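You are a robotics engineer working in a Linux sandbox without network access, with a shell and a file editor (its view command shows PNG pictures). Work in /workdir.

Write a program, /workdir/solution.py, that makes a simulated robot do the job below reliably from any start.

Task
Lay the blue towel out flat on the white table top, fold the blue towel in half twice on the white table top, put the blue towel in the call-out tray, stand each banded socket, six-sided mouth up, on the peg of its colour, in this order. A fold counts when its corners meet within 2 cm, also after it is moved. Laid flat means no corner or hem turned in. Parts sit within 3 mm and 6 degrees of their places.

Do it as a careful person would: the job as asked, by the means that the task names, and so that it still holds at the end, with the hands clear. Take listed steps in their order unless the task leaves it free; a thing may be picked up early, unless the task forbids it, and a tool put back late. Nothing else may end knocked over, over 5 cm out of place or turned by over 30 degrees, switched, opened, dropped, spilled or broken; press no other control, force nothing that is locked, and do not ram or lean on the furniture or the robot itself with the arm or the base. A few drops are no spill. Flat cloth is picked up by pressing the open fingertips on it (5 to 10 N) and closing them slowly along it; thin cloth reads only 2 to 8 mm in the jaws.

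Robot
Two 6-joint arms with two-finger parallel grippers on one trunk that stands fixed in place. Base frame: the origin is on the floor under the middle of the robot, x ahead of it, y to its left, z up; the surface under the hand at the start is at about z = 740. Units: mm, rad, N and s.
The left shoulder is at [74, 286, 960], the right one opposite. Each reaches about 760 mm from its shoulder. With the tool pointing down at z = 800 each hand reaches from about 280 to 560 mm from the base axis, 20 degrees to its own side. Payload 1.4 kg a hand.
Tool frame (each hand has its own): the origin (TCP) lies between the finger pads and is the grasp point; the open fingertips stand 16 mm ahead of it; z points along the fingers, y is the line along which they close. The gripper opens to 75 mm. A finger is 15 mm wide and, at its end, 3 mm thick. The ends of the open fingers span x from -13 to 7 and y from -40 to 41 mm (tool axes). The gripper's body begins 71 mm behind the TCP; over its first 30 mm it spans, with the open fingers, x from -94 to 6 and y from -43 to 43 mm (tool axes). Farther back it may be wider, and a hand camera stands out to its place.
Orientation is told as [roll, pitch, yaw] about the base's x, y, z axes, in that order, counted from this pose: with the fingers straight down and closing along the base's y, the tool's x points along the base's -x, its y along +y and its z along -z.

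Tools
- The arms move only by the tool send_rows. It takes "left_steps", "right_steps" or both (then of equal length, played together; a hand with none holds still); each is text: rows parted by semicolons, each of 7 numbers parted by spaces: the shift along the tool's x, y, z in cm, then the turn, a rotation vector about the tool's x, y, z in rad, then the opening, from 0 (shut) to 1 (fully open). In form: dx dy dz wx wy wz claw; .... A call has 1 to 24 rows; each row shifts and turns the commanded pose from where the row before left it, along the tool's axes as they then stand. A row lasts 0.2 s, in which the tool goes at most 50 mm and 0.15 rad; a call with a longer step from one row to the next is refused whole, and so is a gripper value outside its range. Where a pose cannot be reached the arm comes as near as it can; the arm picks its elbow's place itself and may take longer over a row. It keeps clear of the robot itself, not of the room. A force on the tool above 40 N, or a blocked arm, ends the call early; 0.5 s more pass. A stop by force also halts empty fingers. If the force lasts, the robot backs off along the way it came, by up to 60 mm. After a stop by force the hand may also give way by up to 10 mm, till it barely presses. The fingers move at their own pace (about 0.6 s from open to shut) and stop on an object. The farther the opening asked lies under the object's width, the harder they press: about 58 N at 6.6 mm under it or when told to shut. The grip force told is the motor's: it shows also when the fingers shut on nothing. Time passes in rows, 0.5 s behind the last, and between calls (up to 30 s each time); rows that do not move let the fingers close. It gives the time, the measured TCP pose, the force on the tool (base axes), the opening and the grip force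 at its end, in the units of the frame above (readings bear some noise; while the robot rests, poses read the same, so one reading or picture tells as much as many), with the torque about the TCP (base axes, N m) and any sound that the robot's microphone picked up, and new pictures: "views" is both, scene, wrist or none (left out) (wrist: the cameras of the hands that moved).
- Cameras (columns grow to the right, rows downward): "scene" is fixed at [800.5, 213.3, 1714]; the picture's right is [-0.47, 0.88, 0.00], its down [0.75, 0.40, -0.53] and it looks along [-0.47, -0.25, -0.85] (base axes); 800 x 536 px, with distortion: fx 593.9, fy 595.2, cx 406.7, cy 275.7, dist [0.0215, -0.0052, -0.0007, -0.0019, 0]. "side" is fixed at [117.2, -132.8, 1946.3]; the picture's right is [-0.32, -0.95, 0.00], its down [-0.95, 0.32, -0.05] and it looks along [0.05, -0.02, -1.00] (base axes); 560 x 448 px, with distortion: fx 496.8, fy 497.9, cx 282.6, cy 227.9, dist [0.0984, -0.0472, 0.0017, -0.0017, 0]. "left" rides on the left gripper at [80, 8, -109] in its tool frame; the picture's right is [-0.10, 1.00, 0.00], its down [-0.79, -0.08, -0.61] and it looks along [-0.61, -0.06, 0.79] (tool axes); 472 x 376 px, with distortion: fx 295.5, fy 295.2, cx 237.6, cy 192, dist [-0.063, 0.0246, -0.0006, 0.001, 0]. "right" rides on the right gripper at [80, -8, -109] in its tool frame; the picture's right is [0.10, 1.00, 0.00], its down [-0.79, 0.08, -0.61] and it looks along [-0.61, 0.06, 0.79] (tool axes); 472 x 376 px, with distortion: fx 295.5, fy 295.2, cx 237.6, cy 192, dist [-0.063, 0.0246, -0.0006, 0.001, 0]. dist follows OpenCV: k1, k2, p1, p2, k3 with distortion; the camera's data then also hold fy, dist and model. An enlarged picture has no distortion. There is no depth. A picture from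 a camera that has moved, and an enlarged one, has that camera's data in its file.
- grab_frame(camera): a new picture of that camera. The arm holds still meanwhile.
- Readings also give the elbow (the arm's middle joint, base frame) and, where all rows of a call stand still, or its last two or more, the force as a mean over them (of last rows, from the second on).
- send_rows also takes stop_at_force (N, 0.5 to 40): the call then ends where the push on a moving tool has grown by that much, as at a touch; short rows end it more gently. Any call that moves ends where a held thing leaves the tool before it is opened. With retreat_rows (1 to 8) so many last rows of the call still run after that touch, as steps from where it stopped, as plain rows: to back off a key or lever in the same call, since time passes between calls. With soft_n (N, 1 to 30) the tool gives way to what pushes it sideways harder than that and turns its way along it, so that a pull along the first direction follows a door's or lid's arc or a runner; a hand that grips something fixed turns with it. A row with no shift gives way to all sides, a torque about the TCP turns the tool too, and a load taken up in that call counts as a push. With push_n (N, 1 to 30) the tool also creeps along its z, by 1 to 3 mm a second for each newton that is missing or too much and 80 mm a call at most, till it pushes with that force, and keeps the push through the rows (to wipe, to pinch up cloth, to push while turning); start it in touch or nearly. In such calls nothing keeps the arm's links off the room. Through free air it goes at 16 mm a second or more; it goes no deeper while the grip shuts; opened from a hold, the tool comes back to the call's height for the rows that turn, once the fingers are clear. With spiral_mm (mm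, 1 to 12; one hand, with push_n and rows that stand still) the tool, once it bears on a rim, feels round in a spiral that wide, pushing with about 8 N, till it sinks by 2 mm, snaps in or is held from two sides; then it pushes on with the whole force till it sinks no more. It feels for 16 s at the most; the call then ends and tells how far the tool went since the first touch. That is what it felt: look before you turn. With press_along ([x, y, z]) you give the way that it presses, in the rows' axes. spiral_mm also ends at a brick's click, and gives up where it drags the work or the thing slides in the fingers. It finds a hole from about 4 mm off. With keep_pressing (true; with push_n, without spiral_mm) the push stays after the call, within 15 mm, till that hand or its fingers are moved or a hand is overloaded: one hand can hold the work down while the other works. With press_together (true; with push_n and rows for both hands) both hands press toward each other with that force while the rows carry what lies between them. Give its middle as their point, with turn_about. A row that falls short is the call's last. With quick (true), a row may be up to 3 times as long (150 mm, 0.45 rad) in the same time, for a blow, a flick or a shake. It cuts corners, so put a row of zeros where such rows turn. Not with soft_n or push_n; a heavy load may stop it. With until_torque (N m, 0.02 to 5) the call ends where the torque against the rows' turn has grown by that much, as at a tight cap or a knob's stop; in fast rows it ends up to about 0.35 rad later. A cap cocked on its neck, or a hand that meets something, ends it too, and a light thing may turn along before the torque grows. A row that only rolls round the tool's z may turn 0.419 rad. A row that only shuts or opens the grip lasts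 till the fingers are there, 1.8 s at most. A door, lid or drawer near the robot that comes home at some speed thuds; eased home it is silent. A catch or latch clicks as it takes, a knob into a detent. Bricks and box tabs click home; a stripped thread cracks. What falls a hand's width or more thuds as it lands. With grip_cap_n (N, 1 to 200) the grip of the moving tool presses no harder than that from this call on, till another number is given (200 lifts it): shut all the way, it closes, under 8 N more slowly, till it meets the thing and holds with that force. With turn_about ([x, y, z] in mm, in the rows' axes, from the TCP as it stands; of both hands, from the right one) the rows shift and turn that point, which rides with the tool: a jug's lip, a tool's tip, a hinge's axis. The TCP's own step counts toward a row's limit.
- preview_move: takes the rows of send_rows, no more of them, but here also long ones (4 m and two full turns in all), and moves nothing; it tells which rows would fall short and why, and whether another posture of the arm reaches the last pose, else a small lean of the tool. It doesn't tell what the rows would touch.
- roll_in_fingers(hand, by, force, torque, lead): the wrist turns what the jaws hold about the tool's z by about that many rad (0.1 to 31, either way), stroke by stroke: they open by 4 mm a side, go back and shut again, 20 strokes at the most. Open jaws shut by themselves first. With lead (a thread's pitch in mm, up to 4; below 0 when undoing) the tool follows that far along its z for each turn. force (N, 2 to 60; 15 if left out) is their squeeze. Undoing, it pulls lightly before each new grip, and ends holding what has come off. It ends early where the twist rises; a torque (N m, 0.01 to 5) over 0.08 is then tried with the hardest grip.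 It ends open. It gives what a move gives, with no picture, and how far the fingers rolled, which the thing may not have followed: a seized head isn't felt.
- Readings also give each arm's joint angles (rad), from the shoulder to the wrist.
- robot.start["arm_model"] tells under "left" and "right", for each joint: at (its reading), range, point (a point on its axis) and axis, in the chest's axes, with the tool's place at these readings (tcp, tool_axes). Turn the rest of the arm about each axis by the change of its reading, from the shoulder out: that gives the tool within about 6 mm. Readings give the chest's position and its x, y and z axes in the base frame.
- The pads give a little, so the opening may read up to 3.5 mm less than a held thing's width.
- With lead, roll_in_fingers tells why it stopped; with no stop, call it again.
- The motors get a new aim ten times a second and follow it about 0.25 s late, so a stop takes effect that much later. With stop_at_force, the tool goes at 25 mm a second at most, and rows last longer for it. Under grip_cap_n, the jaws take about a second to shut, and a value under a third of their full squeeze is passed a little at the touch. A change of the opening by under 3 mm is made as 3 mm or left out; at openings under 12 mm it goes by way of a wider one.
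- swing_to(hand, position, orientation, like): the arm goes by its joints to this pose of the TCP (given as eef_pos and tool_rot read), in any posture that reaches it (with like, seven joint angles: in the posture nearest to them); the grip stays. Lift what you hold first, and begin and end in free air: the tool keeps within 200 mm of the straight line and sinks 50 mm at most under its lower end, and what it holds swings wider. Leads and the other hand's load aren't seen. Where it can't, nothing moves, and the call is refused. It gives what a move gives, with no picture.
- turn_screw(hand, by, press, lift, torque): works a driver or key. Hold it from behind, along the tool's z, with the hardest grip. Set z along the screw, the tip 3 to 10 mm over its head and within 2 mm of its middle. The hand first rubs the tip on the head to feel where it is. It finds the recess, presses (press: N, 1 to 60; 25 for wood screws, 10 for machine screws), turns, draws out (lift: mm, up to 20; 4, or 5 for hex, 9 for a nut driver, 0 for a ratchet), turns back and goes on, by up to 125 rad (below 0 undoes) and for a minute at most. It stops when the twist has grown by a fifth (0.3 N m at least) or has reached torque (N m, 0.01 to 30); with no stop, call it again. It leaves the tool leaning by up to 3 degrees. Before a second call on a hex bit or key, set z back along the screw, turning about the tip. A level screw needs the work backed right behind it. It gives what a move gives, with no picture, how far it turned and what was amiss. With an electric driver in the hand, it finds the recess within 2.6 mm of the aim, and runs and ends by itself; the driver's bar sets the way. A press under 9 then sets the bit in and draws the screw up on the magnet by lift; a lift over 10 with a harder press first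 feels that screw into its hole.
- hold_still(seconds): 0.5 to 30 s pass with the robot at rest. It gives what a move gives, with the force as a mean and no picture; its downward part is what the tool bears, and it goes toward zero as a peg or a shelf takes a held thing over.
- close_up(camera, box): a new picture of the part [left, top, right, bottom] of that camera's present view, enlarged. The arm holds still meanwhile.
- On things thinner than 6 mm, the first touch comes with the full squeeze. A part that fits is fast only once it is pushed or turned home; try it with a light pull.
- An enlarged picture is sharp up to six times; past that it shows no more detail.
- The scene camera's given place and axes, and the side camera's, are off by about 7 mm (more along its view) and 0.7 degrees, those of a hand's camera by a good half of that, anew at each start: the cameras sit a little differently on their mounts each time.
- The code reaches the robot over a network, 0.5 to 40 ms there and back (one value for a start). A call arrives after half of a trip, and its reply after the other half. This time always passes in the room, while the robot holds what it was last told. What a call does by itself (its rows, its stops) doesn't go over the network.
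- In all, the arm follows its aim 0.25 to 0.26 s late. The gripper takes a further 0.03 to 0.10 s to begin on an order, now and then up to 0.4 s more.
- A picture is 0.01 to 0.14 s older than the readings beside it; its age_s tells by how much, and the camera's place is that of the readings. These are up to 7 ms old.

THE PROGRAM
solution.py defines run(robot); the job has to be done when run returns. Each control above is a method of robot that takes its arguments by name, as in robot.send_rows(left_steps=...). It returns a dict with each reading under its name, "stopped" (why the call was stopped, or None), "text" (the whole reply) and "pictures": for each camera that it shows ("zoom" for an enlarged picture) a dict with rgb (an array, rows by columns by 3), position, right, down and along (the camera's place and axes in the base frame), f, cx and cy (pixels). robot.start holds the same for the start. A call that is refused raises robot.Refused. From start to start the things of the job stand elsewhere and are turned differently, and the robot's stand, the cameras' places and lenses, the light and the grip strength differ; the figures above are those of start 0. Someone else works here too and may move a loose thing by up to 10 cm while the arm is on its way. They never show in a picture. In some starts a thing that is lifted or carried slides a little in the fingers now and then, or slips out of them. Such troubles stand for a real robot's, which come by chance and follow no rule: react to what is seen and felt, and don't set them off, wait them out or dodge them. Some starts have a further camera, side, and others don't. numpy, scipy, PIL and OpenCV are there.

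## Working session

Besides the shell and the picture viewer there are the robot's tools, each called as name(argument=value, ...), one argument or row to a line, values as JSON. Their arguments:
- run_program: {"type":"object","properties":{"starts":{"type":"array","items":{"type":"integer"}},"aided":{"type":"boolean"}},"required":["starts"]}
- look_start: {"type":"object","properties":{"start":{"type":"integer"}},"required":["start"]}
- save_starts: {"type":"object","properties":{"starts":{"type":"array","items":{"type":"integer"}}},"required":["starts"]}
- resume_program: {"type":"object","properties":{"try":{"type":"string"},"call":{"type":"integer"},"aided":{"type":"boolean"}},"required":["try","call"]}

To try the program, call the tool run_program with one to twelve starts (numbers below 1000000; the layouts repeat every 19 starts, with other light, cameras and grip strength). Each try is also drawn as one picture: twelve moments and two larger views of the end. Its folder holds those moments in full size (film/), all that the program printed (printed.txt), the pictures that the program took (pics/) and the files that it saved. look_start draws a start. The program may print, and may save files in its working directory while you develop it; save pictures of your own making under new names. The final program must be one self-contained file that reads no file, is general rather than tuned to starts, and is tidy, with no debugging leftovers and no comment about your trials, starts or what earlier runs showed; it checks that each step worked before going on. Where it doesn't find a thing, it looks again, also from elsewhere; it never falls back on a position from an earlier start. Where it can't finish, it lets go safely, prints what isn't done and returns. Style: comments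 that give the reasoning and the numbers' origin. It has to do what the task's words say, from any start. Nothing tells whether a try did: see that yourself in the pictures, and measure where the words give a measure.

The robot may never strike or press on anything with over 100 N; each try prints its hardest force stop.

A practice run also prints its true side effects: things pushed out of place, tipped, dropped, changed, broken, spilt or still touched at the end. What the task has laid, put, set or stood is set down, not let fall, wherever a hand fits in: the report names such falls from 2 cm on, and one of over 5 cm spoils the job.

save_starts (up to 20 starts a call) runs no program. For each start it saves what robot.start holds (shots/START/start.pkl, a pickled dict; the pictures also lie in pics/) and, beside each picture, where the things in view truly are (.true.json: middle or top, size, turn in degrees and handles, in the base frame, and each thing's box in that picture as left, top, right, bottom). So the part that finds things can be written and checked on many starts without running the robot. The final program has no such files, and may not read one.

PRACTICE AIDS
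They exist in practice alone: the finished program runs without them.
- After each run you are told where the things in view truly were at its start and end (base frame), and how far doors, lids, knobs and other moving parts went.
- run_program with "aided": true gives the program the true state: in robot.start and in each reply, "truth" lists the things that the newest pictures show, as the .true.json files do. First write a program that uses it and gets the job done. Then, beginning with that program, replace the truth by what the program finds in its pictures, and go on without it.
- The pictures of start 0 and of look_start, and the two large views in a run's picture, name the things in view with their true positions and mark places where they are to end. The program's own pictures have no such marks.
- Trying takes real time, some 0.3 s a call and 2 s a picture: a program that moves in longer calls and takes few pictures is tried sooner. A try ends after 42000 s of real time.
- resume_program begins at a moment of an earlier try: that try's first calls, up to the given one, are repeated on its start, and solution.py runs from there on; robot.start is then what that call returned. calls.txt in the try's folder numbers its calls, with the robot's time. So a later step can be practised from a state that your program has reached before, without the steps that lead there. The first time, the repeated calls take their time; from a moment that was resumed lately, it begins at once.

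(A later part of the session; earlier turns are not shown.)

run_program(
  starts=[40,42,47,50,57,58,60,62,63,66,67,71],
  aided=true,
)

```text
start 40: the program ran to its end; ended at 2577 s after 1238 calls; force stops 0; side effects: none; picture: runs/130_start40/film.png
truly, at the start (base frame, mm): blue towel middle [380.0, 92.0, 767.0], its own corners [[462.0, 195.0, 753.0], [400.0, 82.0, 741.0], [299.0, -4.0, 742.0], [324.0, 102.0, 741.0]], 16% lying open; white table top top [500.0, -170.0, 740.0], turned 90.0 degrees; call-out tray top [479.0, 380.0, 744.0], turned -90.0 degrees; red banded socket middle [196.0, 151.0, 755.0], turned 7.0 degrees; blue banded socket middle [246.0, 448.0, 755.0], turned 126.0 degrees; green banded socket middle [198.0, 424.0, 755.0], turned -66.0 degrees; yellow banded socket middle [247.0, 384.0, 755.0], turned -179.0 degrees; purple banded socket middle [266.0, 524.0, 755.0], turned -11.0 degrees; orange banded socket middle [204.0, 477.0, 755.0], turned -163.0 degrees; white banded socket middle [264.0, 282.0, 755.0], turned -129.0 degrees; black banded socket middle [192.0, 309.0, 755.0], turned 75.0 degrees; pink banded socket middle [246.0, 113.0, 755.0], turned -145.0 degrees; call-out tray middle [445.0, 380.0, 754.0], turned -90.0 degrees; guide plate middle [276.0, 725.0, 748.0], turned -90.0 degrees
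truly, at the end (base frame, mm): blue towel middle [386.0, -175.0, 754.0], its own corners [[276.0, -83.0, 741.0], [264.0, 31.0, 741.0], [431.0, -187.0, 741.0], [509.0, -373.0, 757.0]], 29% lying open; white table top top [500.0, -170.0, 740.0], turned 90.0 degrees; call-out tray top [479.0, 380.0, 744.0], turned -90.0 degrees; red banded socket middle [196.0, 151.0, 755.0], turned 7.0 degrees; blue banded socket middle [246.0, 448.0, 755.0], turned 126.0 degrees; green banded socket middle [198.0, 424.0, 755.0], turned -66.0 degrees; yellow banded socket middle [247.0, 384.0, 755.0], turned -179.0 degrees; purple banded socket middle [266.0, 524.0, 755.0], turned -11.0 degrees; orange banded socket middle [204.0, 477.0, 755.0], turned -163.0 degrees; white banded socket middle [264.0, 282.0, 755.0], turned -129.0 degrees; black banded socket middle [192.0, 309.0, 755.0], turned 75.0 degrees; pink banded socket middle [246.0, 113.0, 755.0], turned -145.0 degrees
NO SIDE False
RES end t2577 cpu 173 wall 5374

start 42: the program ran to its end; ended at 2624 s after 1241 calls; force stops 0; side effects: none; picture: runs/130_start42/film.png
truly, at the start (base frame, mm): blue towel middle [380.0, 97.0, 768.0], its own corners [[454.0, 202.0, 741.0], [396.0, 142.0, 741.0], [325.0, -29.0, 741.0], [334.0, 147.0, 741.0]], 18% lying open; white table top top [500.0, -170.0, 740.0], turned 90.0 degrees; call-out tray top [479.0, 380.0, 744.0], turned -90.0 degrees; red banded socket middle [276.0, 334.0, 755.0], turned 119.0 degrees; blue banded socket middle [195.0, 447.0, 755.0], turned -139.0 degrees; green banded socket middle [250.0, 545.0, 755.0], turned 67.0 degrees; yellow banded socket middle [189.0, 522.0, 755.0], turned -25.0 degrees; purple banded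 socket middle [280.0, 279.0, 755.0], turned -138.0 degrees; orange banded socket middle [253.0, 83.0, 755.0], turned 83.0 degrees; white banded socket middle [270.0, 443.0, 755.0], turned 101.0 degrees; black banded socket middle [212.0, 318.0, 755.0], turned -84.0 degrees; pink banded socket middle [200.0, 257.0, 755.0], turned -56.0 degrees; call-out tray middle [445.0, 380.0, 754.0], turned -90.0 degrees
truly, at the end (base frame, mm): blue towel middle [387.0, -180.0, 743.0], its own corners [[488.0, 51.0, 741.0], [247.0, 25.0, 752.0], [265.0, -409.0, 744.0], [543.0, -363.0, 741.0]], 92% lying open; white table top top [500.0, -170.0, 740.0], turned 90.0 degrees; call-out tray top [479.0, 380.0, 744.0], turned -90.0 degrees; red banded socket middle [276.0, 334.0, 755.0], turned 119.0 degrees; blue banded socket middle [195.0, 447.0, 755.0], turned -139.0 degrees; green banded socket middle [250.0, 545.0, 755.0], turned 67.0 degrees; yellow banded socket middle [189.0, 522.0, 755.0], turned -25.0 degrees; purple banded socket middle [280.0, 279.0, 755.0], turned -138.0 degrees; orange banded socket middle [253.0, 83.0, 755.0], turned 83.0 degrees; white banded socket middle [270.0, 443.0, 755.0], turned 101.0 degrees; black banded socket middle [212.0, 318.0, 755.0], turned -84.0 degrees; pink banded socket middle [200.0, 257.0, 755.0], turned -56.0 degrees
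NO SIDE False
RES end t2624 cpu 148 wall 5437

start 47: the program ran to its end; ended at 2600 s after 1278 calls; force stops 0; side effects: none; picture: runs/130_start47/film.png
truly, at the start (base frame, mm): blue towel middle [375.0, -292.0, 770.0], its own corners [[497.0, -221.0, 746.0], [415.0, -276.0, 741.0], [281.0, -332.0, 741.0], [333.0, -221.0, 741.0]], 18% lying open; white table top top [304.0, -474.0, 740.0], turned 45.0 degrees; call-out tray top [678.0, -70.0, 744.0], turned -135.0 degrees; red banded socket middle [432.0, 4.0, 755.0], turned 54.0 degrees; blue banded socket middle [461.0, 91.0, 755.0], turned 104.0 degrees; green banded socket middle [539.0, 146.0, 755.0], turned 156.0 degrees; yellow banded socket middle [312.0, -94.0, 755.0], turned 121.0 degrees; purple banded socket middle [425.0, 56.0, 755.0], turned -127.0 degrees; orange banded socket middle [572.0, 200.0, 755.0], turned -135.0 degrees; white banded socket middle [496.0, 60.0, 755.0], turned -154.0 degrees; black banded socket middle [359.0, -9.0, 755.0], turned 46.0 degrees; pink banded socket middle [478.0, 146.0, 755.0], turned -133.0 degrees
truly, at the end (base frame, mm): blue towel middle [374.0, -423.0, 744.0], its own corners [[262.0, -643.0, 743.0], [422.0, -603.0, 761.0], [412.0, -199.0, 754.0], [264.0, -218.0, 741.0]], 67% lying open; white table top top [304.0, -474.0, 740.0], turned 45.0 degrees; call-out tray top [678.0, -70.0, 744.0], turned -135.0 degrees; red banded socket middle [432.0, 4.0, 755.0], turned 54.0 degrees; blue banded socket middle [461.0, 91.0, 755.0], turned 104.0 degrees; green banded socket middle [539.0, 146.0, 755.0], turned 156.0 degrees; yellow banded socket middle [312.0, -94.0, 755.0], turned 121.0 degrees; purple banded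 socket middle [425.0, 56.0, 755.0], turned -127.0 degrees; orange banded socket middle [572.0, 200.0, 755.0], turned -135.0 degrees; white banded socket middle [496.0, 60.0, 755.0], turned -154.0 degrees; black banded socket middle [359.0, -9.0, 755.0], turned 46.0 degrees; pink banded socket middle [478.0, 146.0, 755.0], turned -133.0 degrees; folded orange t-shirt middle [-190.0, -785.0, 769.0], turned -134.0 degrees; folded orange t-shirt middle [-174.0, -793.0, 749.0], turned -136.0 degrees
NO SIDE False
RES end t2600 cpu 180 wall 5422

start 50: the program ran to its end; ended at 1763 s after 884 calls; force stops 0; side effects: none; picture: runs/130_start50/film.png
truly, at the start (base frame, mm): blue towel middle [446.0, -1.0, 765.0], its own corners [[441.0, 145.0, 741.0], [458.0, 29.0, 741.0], [435.0, -140.0, 743.0], [379.0, 11.0, 741.0]], 20% lying open; white table top top [500.0, -170.0, 740.0], turned 90.0 degrees; call-out tray top [479.0, 380.0, 744.0], turned -90.0 degrees; red banded socket middle [198.0, 245.0, 755.0], turned -116.0 degrees; blue banded socket middle [268.0, 368.0, 755.0], turned 98.0 degrees; green banded socket middle [259.0, 501.0, 755.0], turned -94.0 degrees; yellow banded socket middle [227.0, 342.0, 755.0], turned -7.0 degrees; purple banded socket middle [256.0, 294.0, 755.0], turned -161.0 degrees; orange banded socket middle [275.0, 412.0, 755.0], turned 100.0 degrees; white banded socket middle [226.0, 136.0, 755.0], turned -1.0 degrees; black banded socket middle [210.0, 528.0, 755.0], turned 87.0 degrees; pink banded socket middle [220.0, 445.0, 755.0], turned -68.0 degrees; call-out tray middle [445.0, 380.0, 754.0], turned -90.0 degrees
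truly, at the end (base frame, mm): blue towel middle [467.0, 367.0, 748.0], its own corners [[535.0, 262.0, 747.0], [531.0, 262.0, 745.0], [526.0, 255.0, 752.0], [524.0, 255.0, 747.0]], 27% lying open; white table top top [500.0, -170.0, 740.0], turned 90.0 degrees; call-out tray top [479.0, 380.0, 744.0], turned -90.0 degrees; red banded socket middle [355.0, 521.0, 773.0], turned -21.0 degrees; blue banded socket middle [355.0, 486.0, 773.0], turned 104.0 degrees; green banded socket middle [354.0, 451.0, 773.0], turned -77.0 degrees; yellow banded socket middle [355.0, 416.0, 773.0], turned 9.0 degrees; purple banded socket middle [355.0, 381.0, 773.0], turned -101.0 degrees; orange banded socket middle [355.0, 345.0, 773.0], turned 72.0 degrees; white banded socket middle [355.0, 310.0, 773.0], turned 114.0 degrees; black banded socket middle [355.0, 274.0, 773.0], turned 102.0 degrees; pink banded socket middle [355.0, 240.0, 773.0], turned 135.0 degrees; guide plate middle [276.0, 725.0, 748.0], turned -90.0 degrees
RES end t1760 cpu 153 wall 4225

start 57: the program ran to its end; ended at 2070 s after 1122 calls; force stops 0; side effects: none; picture: runs/130_start57/film.png
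truly, at the start (base frame, mm): blue towel middle [450.0, -269.0, 765.0], its own corners [[493.0, -145.0, 741.0], [457.0, -258.0, 741.0], [417.0, -411.0, 742.0], [390.0, -253.0, 741.0]], 21% lying open; white table top top [500.0, -470.0, 740.0], turned 90.0 degrees; call-out tray top [479.0, 80.0, 744.0], turned -90.0 degrees; red banded socket middle [203.0, -159.0, 755.0], turned -57.0 degrees; blue banded socket middle [264.0, 17.0, 755.0], turned 99.0 degrees; green banded socket middle [253.0, -31.0, 755.0], turned -4.0 degrees; yellow banded socket middle [247.0, -96.0, 755.0], turned -84.0 degrees; purple banded socket middle [213.0, 262.0, 755.0], turned 42.0 degrees; orange banded socket middle [261.0, 158.0, 755.0], turned -83.0 degrees; white banded socket middle [242.0, 61.0, 755.0], turned -63.0 degrees; black banded socket middle [262.0, 109.0, 755.0], turned 71.0 degrees; pink banded socket middle [190.0, 132.0, 755.0], turned -86.0 degrees; call-out tray middle [445.0, 80.0, 754.0], turned -90.0 degrees
truly, at the end (base frame, mm): blue towel middle [492.0, 64.0, 748.0], its own corners [[571.0, -30.0, 747.0], [565.0, -29.0, 745.0], [564.0, -39.0, 758.0], [561.0, -39.0, 755.0]], 27% lying open; white table top top [500.0, -470.0, 740.0], turned 90.0 degrees; call-out tray top [479.0, 80.0, 744.0], turned -90.0 degrees; red banded socket middle [355.0, 221.0, 773.0], turned -8.0 degrees; blue banded socket middle [355.0, 185.0, 773.0], turned 149.0 degrees; green banded socket middle [355.0, 150.0, 773.0], turned 124.0 degrees; yellow banded socket middle [355.0, 115.0, 773.0], turned -36.0 degrees; purple banded socket middle [355.0, 80.0, 773.0], turned 122.0 degrees; orange banded socket middle [356.0, 45.0, 773.0], turned -83.0 degrees;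 white banded socket middle [355.0, 10.0, 773.0], turned -63.0 degrees; black banded socket middle [355.0, -26.0, 773.0], turned 111.0 degrees; pink banded socket middle [356.0, -61.0, 773.0], turned 9.0 degrees; spring retainer middle [225.0, 627.0, 744.0], turned -90.0 degrees; rocker arm middle [254.0, 555.0, 745.0], turned -90.0 degrees; rocker arm middle [254.0, 503.0, 745.0], turned -90.0 degrees; cover nut middle [290.0, 638.0, 745.0], turned -90.0 degrees
RES end t2068 cpu 154 wall 4742

start 58: the program ran to its end; ended at 1065 s after 571 calls; force stops 0; side effects: none; picture: runs/130_start58/film.png
truly, at the start (base frame, mm): blue towel middle [369.0, -295.0, 761.0], its own corners [[455.0, -197.0, 748.0], [378.0, -284.0, 741.0], [327.0, -428.0, 742.0], [255.0, -271.0, 741.0]], 22% lying open; white table top top [500.0, -470.0, 740.0], turned 90.0 degrees; call-out tray top [479.0, 80.0, 744.0], turned -90.0 degrees; red banded socket middle [251.0, 128.0, 755.0], turned 60.0 degrees; blue banded socket middle [233.0, -102.0, 755.0], turned -81.0 degrees; green banded socket middle [263.0, 217.0, 755.0], turned -73.0 degrees; yellow banded socket middle [205.0, 182.0, 755.0], turned 134.0 degrees; purple banded socket middle [267.0, 45.0, 755.0], turned -121.0 degrees; orange banded socket middle [230.0, -203.0, 755.0], turned -12.0 degrees; white banded socket middle [200.0, 98.0, 755.0], turned -6.0 degrees; black banded socket middle [190.0, -6.0, 755.0], turned -87.0 degrees; pink banded socket middle [207.0, 271.0, 755.0], turned -130.0 degrees; call-out tray middle [445.0, 80.0, 754.0], turned -90.0 degrees; guide plate middle [276.0, 425.0, 748.0], turned -90.0 degrees
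truly, at the end (base frame, mm): blue towel middle [484.0, 65.0, 748.0], its own corners [[553.0, -41.0, 749.0], [553.0, -40.0, 747.0], [560.0, -30.0, 747.0], [559.0, -31.0, 745.0]], 27% lying open; white table top top [500.0, -470.0, 740.0], turned 90.0 degrees; call-out tray top [479.0, 80.0, 744.0], turned -90.0 degrees; red banded socket middle [355.0, 221.0, 773.0], turned 121.0 degrees; blue banded socket middle [355.0, 186.0, 773.0], turned -9.0 degrees; green banded socket middle [355.0, 151.0, 773.0], turned 34.0 degrees; yellow banded socket middle [355.0, 116.0, 773.0], turned -159.0 degrees; purple banded socket middle [355.0, 80.0, 773.0], turned -13.0 degrees; orange banded socket middle [355.0, 45.0, 773.0], turned 120.0 degrees; white banded socket middle [355.0, 10.0, 773.0], turned 80.0 degrees; black banded socket middle [355.0, -25.0, 773.0], turned 19.0 degrees; pink banded socket middle [355.0, -60.0, 773.0], turned 89.0 degrees
RES end t1063 cpu 136 wall 2266

start 60: the program ran to its end; ended at 2216 s after 1175 calls; force stops 0; side effects: none; picture: runs/130_start60/film.png
truly, at the start (base frame, mm): blue towel middle [349.0, -270.0, 767.0], its own corners [[464.0, -217.0, 744.0], [346.0, -264.0, 741.0], [215.0, -301.0, 746.0], [365.0, -208.0, 744.0]], 19% lying open; white table top top [304.0, -474.0, 740.0], turned 45.0 degrees; call-out tray top [678.0, -70.0, 744.0], turned -135.0 degrees; red banded socket middle [345.0, 4.0, 755.0], turned -80.0 degrees; blue banded socket middle [443.0, -1.0, 755.0], turned 161.0 degrees; green banded socket middle [469.0, 32.0, 755.0], turned 156.0 degrees; yellow banded socket middle [523.0, 68.0, 755.0], turned 75.0 degrees; purple banded socket middle [385.0, 51.0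, 755.0], turned 124.0 degrees; orange banded socket middle [580.0, 206.0, 755.0], turned -145.0 degrees; white banded socket middle [621.0, 240.0, 755.0], turned -111.0 degrees; black banded socket middle [549.0, 115.0, 755.0], turned -153.0 degrees; pink banded socket middle [533.0, 174.0, 755.0], turned -161.0 degrees
truly, at the end (base frame, mm): blue towel middle [682.0, -73.0, 748.0], its own corners [[659.0, -192.0, 757.0], [658.0, -180.0, 753.0], [656.0, -195.0, 762.0], [656.0, -193.0, 758.0]], 27% lying open; white table top top [304.0, -474.0, 740.0], turned 45.0 degrees; call-out tray top [679.0, -71.0, 744.0], turned -135.0 degrees; red banded socket middle [692.0, 116.0, 773.0], turned -76.0 degrees; blue banded socket middle [667.0, 91.0, 773.0], turned 146.0 degrees; green banded socket middle [642.0, 67.0, 773.0], turned 147.0 degrees; yellow banded socket middle [617.0, 41.0, 773.0], turned 50.0 degrees; purple banded socket middle [592.0, 17.0, 773.0], turned 108.0 degrees; orange banded socket middle [567.0, -8.0, 773.0], turned 175.0 degrees; white banded socket middle [542.0, -33.0, 773.0], turned 135.0 degrees; black banded socket middle [517.0, -58.0, 773.0], turned 129.0 degrees; pink banded socket middle [493.0, -82.0, 773.0], turned -128.0 degrees; folded orange t-shirt middle [-190.0, -785.0, 769.0], turned -134.0 degrees; folded orange t-shirt middle [-174.0, -793.0, 749.0], turned -136.0 degrees
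RES end t2214 cpu 172 wall 5001

start 62: the program ran to its end; ended at 1007 s after 572 calls; force stops 0; side effects: none; picture: runs/130_start62/film.png
truly, at the start (base frame, mm): blue towel middle [336.0, -342.0, 767.0], its own corners [[467.0, -307.0, 747.0], [353.0, -331.0, 741.0], [210.0, -360.0, 741.0], [279.0, -274.0, 741.0]], 17% lying open; white table top top [304.0, -545.0, 740.0], turned 45.0 degrees; call-out tray top [678.0, -141.0, 744.0], turned -135.0 degrees; red banded socket middle [553.0, 61.0, 755.0], turned -154.0 degrees; blue banded socket middle [471.0, -11.0, 755.0], turned -113.0 degrees; green banded socket middle [590.0, 155.0, 755.0], turned 116.0 degrees; yellow banded socket middle [518.0, 34.0, 755.0], turned -24.0 degrees; purple banded socket middle [450.0, 35.0, 755.0], turned 6.0 degrees; orange banded socket middle [547.0, 113.0, 755.0], turned 176.0 degrees; white banded socket middle [410.0, -40.0, 755.0], turned 108.0 degrees; black banded socket middle [384.0, -80.0, 755.0], turned -65.0 degrees; pink banded socket middle [602.0, 74.0, 755.0], turned -143.0 degrees
truly, at the end (base frame, mm): blue towel middle [675.0, -148.0, 748.0], its own corners [[657.0, -267.0, 754.0], [656.0, -266.0, 745.0], [644.0, -268.0, 761.0], [644.0, -267.0, 750.0]], 27% lying open; white table top top [304.0, -545.0, 740.0], turned 45.0 degrees; call-out tray top [681.0, -145.0, 744.0], turned -136.0 degrees; red banded socket middle [697.0, 42.0, 773.0], turned -167.0 degrees; blue banded socket middle [671.0, 17.0, 773.0], turned -120.0 degrees; green banded socket middle [646.0, -7.0, 773.0], turned 94.0 degrees; yellow banded socket middle [621.0, -31.0, 773.0], turned -19.0 degrees; purple banded socket middle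 [595.0, -56.0, 773.0], turned 6.0 degrees; orange banded socket middle [570.0, -80.0, 773.0], turned -158.0 degrees; white banded socket middle [544.0, -104.0, 773.0], turned 101.0 degrees; black banded socket middle [518.0, -129.0, 773.0], turned -80.0 degrees; pink banded socket middle [494.0, -154.0, 773.0], turned 175.0 degrees; folded orange t-shirt middle [-190.0, -855.0, 769.0], turned -134.0 degrees; folded orange t-shirt middle [-174.0, -864.0, 749.0], turned -136.0 degrees
RES end t1004 cpu 148 wall 2416

start 63: the program ran to its end; ended at 1313 s after 688 calls; force stops 0; side effects: none; picture: runs/130_start63/film.png
truly, at the start (base frame, mm): blue towel middle [378.0, 95.0, 764.0], its own corners [[457.0, 214.0, 741.0], [409.0, 131.0, 741.0], [331.0, -5.0, 741.0], [271.0, 89.0, 741.0]], 19% lying open; white table top top [500.0, -170.0, 740.0], turned 90.0 degrees; call-out tray top [479.0, 380.0, 744.0], turned -90.0 degrees; red banded socket middle [250.0, 149.0, 755.0], turned -117.0 degrees; blue banded socket middle [237.0, 321.0, 755.0], turned 2.0 degrees; green banded socket middle [220.0, 417.0, 755.0], turned -88.0 degrees; yellow banded socket middle [243.0, 358.0, 755.0], turned 116.0 degrees; purple banded socket middle [231.0, 562.0, 755.0], turned 92.0 degrees; orange banded socket middle [268.0, 544.0, 755.0], turned -87.0 degrees; white banded socket middle [197.0, 373.0, 755.0], turned 61.0 degrees; black banded socket middle [208.0, 74.0, 755.0], turned -158.0 degrees; pink banded socket middle [257.0, 270.0, 755.0], turned -31.0 degrees; call-out tray middle [445.0, 380.0, 754.0], turned -90.0 degrees; guide plate middle [276.0, 725.0, 748.0], turned -90.0 degrees
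truly, at the end (base frame, mm): blue towel middle [469.0, 361.0, 748.0], its own corners [[538.0, 253.0, 752.0], [535.0, 254.0, 750.0], [531.0, 256.0, 747.0], [529.0, 255.0, 745.0]], 27% lying open; white table top top [500.0, -170.0, 740.0], turned 90.0 degrees; call-out tray top [479.0, 380.0, 744.0], turned -90.0 degrees; red banded socket middle [355.0, 521.0, 773.0], turned 8.0 degrees; blue banded socket middle [355.0, 485.0, 773.0], turned 35.0 degrees; green banded socket middle [355.0, 450.0, 773.0], turned -80.0 degrees; yellow banded socket middle [355.0, 415.0, 773.0], turned 103.0 degrees; purple banded socket middle [355.0, 380.0, 773.0], turned 93.0 degrees; orange banded socket middle [355.0, 345.0, 773.0], turned -41.0 degrees; white banded socket middle [355.0, 309.0, 773.0], turned 147.0 degrees; black banded socket middle [355.0, 274.0, 773.0], turned -19.0 degrees; pink banded socket middle [355.0, 239.0, 773.0], turned -111.0 degrees
RES end t1311 cpu 144 wall 2849

start 66: the program ran to its end; ended at 2614 s after 1331 calls; force stops 0; side effects: none; picture: runs/130_start66/film.png
truly, at the start (base frame, mm): blue towel middle [375.0, -292.0, 770.0], its own corners [[497.0, -221.0, 746.0], [415.0, -276.0, 741.0], [281.0, -332.0, 741.0], [333.0, -221.0, 741.0]], 18% lying open; white table top top [304.0, -474.0, 740.0], turned 45.0 degrees; call-out tray top [678.0, -70.0, 744.0], turned -135.0 degrees; red banded socket middle [432.0, 4.0, 755.0], turned 54.0 degrees; blue banded socket middle [461.0, 91.0, 755.0], turned 104.0 degrees; green banded socket middle [539.0, 146.0, 755.0], turned 156.0 degrees; yellow banded socket middle [312.0, -94.0, 755.0], turned 121.0 degrees; purple banded socket middle [425.0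, 56.0, 755.0], turned -127.0 degrees; orange banded socket middle [572.0, 200.0, 755.0], turned -135.0 degrees; white banded socket middle [496.0, 60.0, 755.0], turned -154.0 degrees; black banded socket middle [359.0, -9.0, 755.0], turned 46.0 degrees; pink banded socket middle [478.0, 146.0, 755.0], turned -133.0 degrees
truly, at the end (base frame, mm): blue towel middle [412.0, -423.0, 746.0], its own corners [[312.0, -639.0, 748.0], [427.0, -584.0, 758.0], [445.0, -195.0, 741.0], [355.0, -217.0, 751.0]], 50% lying open; white table top top [304.0, -474.0, 740.0], turned 45.0 degrees; call-out tray top [678.0, -70.0, 744.0], turned -135.0 degrees; red banded socket middle [432.0, 4.0, 755.0], turned 54.0 degrees; blue banded socket middle [461.0, 91.0, 755.0], turned 104.0 degrees; green banded socket middle [539.0, 146.0, 755.0], turned 156.0 degrees; yellow banded socket middle [312.0, -94.0, 755.0], turned 121.0 degrees; purple banded socket middle [425.0, 56.0, 755.0], turned -127.0 degrees; orange banded socket middle [572.0, 200.0, 755.0], turned -135.0 degrees; white banded socket middle [496.0, 60.0, 755.0], turned -154.0 degrees; black banded socket middle [359.0, -9.0, 755.0], turned 46.0 degrees; pink banded socket middle [478.0, 146.0, 755.0], turned -133.0 degrees; folded orange t-shirt middle [-190.0, -785.0, 769.0], turned -134.0 degrees; folded orange t-shirt middle [-174.0, -793.0, 749.0], turned -136.0 degrees
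RES end t2614 cpu 152 wall 6365

start 67: the program ran to its end; ended at 1294 s after 741 calls; force stops 0; side effects: none; picture: runs/130_start67/film.png
truly, at the start (base frame, mm): blue towel middle [350.0, -297.0, 763.0], its own corners [[487.0, -258.0, 741.0], [370.0, -281.0, 741.0], [206.0, -329.0, 741.0], [296.0, -232.0, 741.0]], 19% lying open; white table top top [304.0, -474.0, 740.0], turned 45.0 degrees; call-out tray top [678.0, -70.0, 744.0], turned -135.0 degrees; red banded socket middle [410.0, -4.0, 755.0], turned -98.0 degrees; blue banded socket middle [365.0, -23.0, 755.0], turned -93.0 degrees; green banded socket middle [517.0, 54.0, 755.0], turned -172.0 degrees; yellow banded socket middle [438.0, 93.0, 755.0], turned 110.0 degrees; purple banded socket middle [545.0, 158.0, 755.0], turned 43.0 degrees; orange banded socket middle [607.0, 224.0, 755.0], turned -133.0 degrees; white banded socket middle [325.0, -64.0, 755.0], turned -97.0 degrees; black banded socket middle [715.0, 189.0, 755.0], turned -86.0 degrees; pink banded socket middle [628.0, 180.0, 755.0], turned -93.0 degrees
truly, at the end (base frame, mm): blue towel middle [690.0, -80.0, 748.0], its own corners [[678.0, -199.0, 746.0], [675.0, -199.0, 745.0], [667.0, -205.0, 752.0], [667.0, -202.0, 750.0]], 27% lying open; white table top top [304.0, -474.0, 740.0], turned 45.0 degrees; call-out tray top [681.0, -81.0, 744.0], turned -132.0 degrees; red banded socket middle [685.0, 107.0, 773.0], turned -89.0 degrees; blue banded socket middle [661.0, 81.0, 773.0], turned -90.0 degrees; green banded socket middle [638.0, 55.0, 773.0], turned 163.0 degrees; yellow banded socket middle [614.0, 29.0, 773.0], turned 91.0 degrees; purple banded socket middle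 [590.0, 3.0, 773.0], turned -12.0 degrees; orange banded socket middle [566.0, -23.0, 773.0], turned -178.0 degrees; white banded socket middle [542.0, -49.0, 773.0], turned -67.0 degrees; black banded socket middle [518.0, -75.0, 773.0], turned -105.0 degrees; pink banded socket middle [495.0, -101.0, 773.0], turned -34.0 degrees; folded orange t-shirt middle [-190.0, -785.0, 769.0], turned -134.0 degrees; folded orange t-shirt middle [-174.0, -793.0, 749.0], turned -136.0 degrees
RES end t1290 cpu 157 wall 2732

start 71: the program ran to its end; ended at 2547 s after 1254 calls; force stops 0; side effects: none; picture: runs/130_start71/film.png
truly, at the start (base frame, mm): blue towel middle [379.0, 70.0, 763.0], its own corners [[417.0, 207.0, 741.0], [406.0, 109.0, 741.0], [339.0, -52.0, 744.0], [296.0, 69.0, 741.0]], 22% lying open; white table top top [500.0, -170.0, 740.0], turned 90.0 degrees; call-out tray top [479.0, 380.0, 744.0], turned -90.0 degrees; red banded socket middle [282.0, 381.0, 755.0], turned -83.0 degrees; blue banded socket middle [236.0, 185.0, 755.0], turned 115.0 degrees; green banded socket middle [286.0, 451.0, 755.0], turned 117.0 degrees; yellow banded socket middle [260.0, 523.0, 755.0], turned -179.0 degrees; purple banded socket middle [221.0, 355.0, 755.0], turned 144.0 degrees; orange banded socket middle [205.0, 489.0, 755.0], turned 65.0 degrees; white banded socket middle [279.0, 252.0, 755.0], turned 84.0 degrees; black banded socket middle [271.0, 333.0, 755.0], turned -120.0 degrees; pink banded socket middle [202.0, 409.0, 755.0], turned -42.0 degrees; call-out tray middle [445.0, 380.0, 754.0], turned -90.0 degrees; guide plate middle [276.0, 725.0, 748.0], turned -90.0 degrees
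truly, at the end (base frame, mm): blue towel middle [356.0, -203.0, 742.0], its own corners [[220.0, 21.0, 746.0], [475.0, 7.0, 741.0], [456.0, -420.0, 741.0], [202.0, -412.0, 741.0]], 94% lying open; white table top top [500.0, -170.0, 740.0], turned 90.0 degrees; call-out tray top [479.0, 380.0, 744.0], turned -90.0 degrees; red banded socket middle [282.0, 381.0, 755.0], turned -83.0 degrees; blue banded socket middle [236.0, 185.0, 755.0], turned 115.0 degrees; green banded socket middle [286.0, 451.0, 755.0], turned 117.0 degrees; yellow banded socket middle [260.0, 523.0, 755.0], turned -179.0 degrees; purple banded socket middle [221.0, 355.0, 755.0], turned 144.0 degrees; orange banded socket middle [205.0, 489.0, 755.0], turned 65.0 degrees; white banded socket middle [279.0, 252.0, 755.0], turned 84.0 degrees; black banded socket middle [271.0, 333.0, 755.0], turned -120.0 degrees; pink banded socket middle [202.0, 409.0, 755.0], turned -42.0 degrees; guide plate middle [276.0, 725.0, 748.0], turned -90.0 degrees
RES end t2547 cpu 121 wall 6331
```

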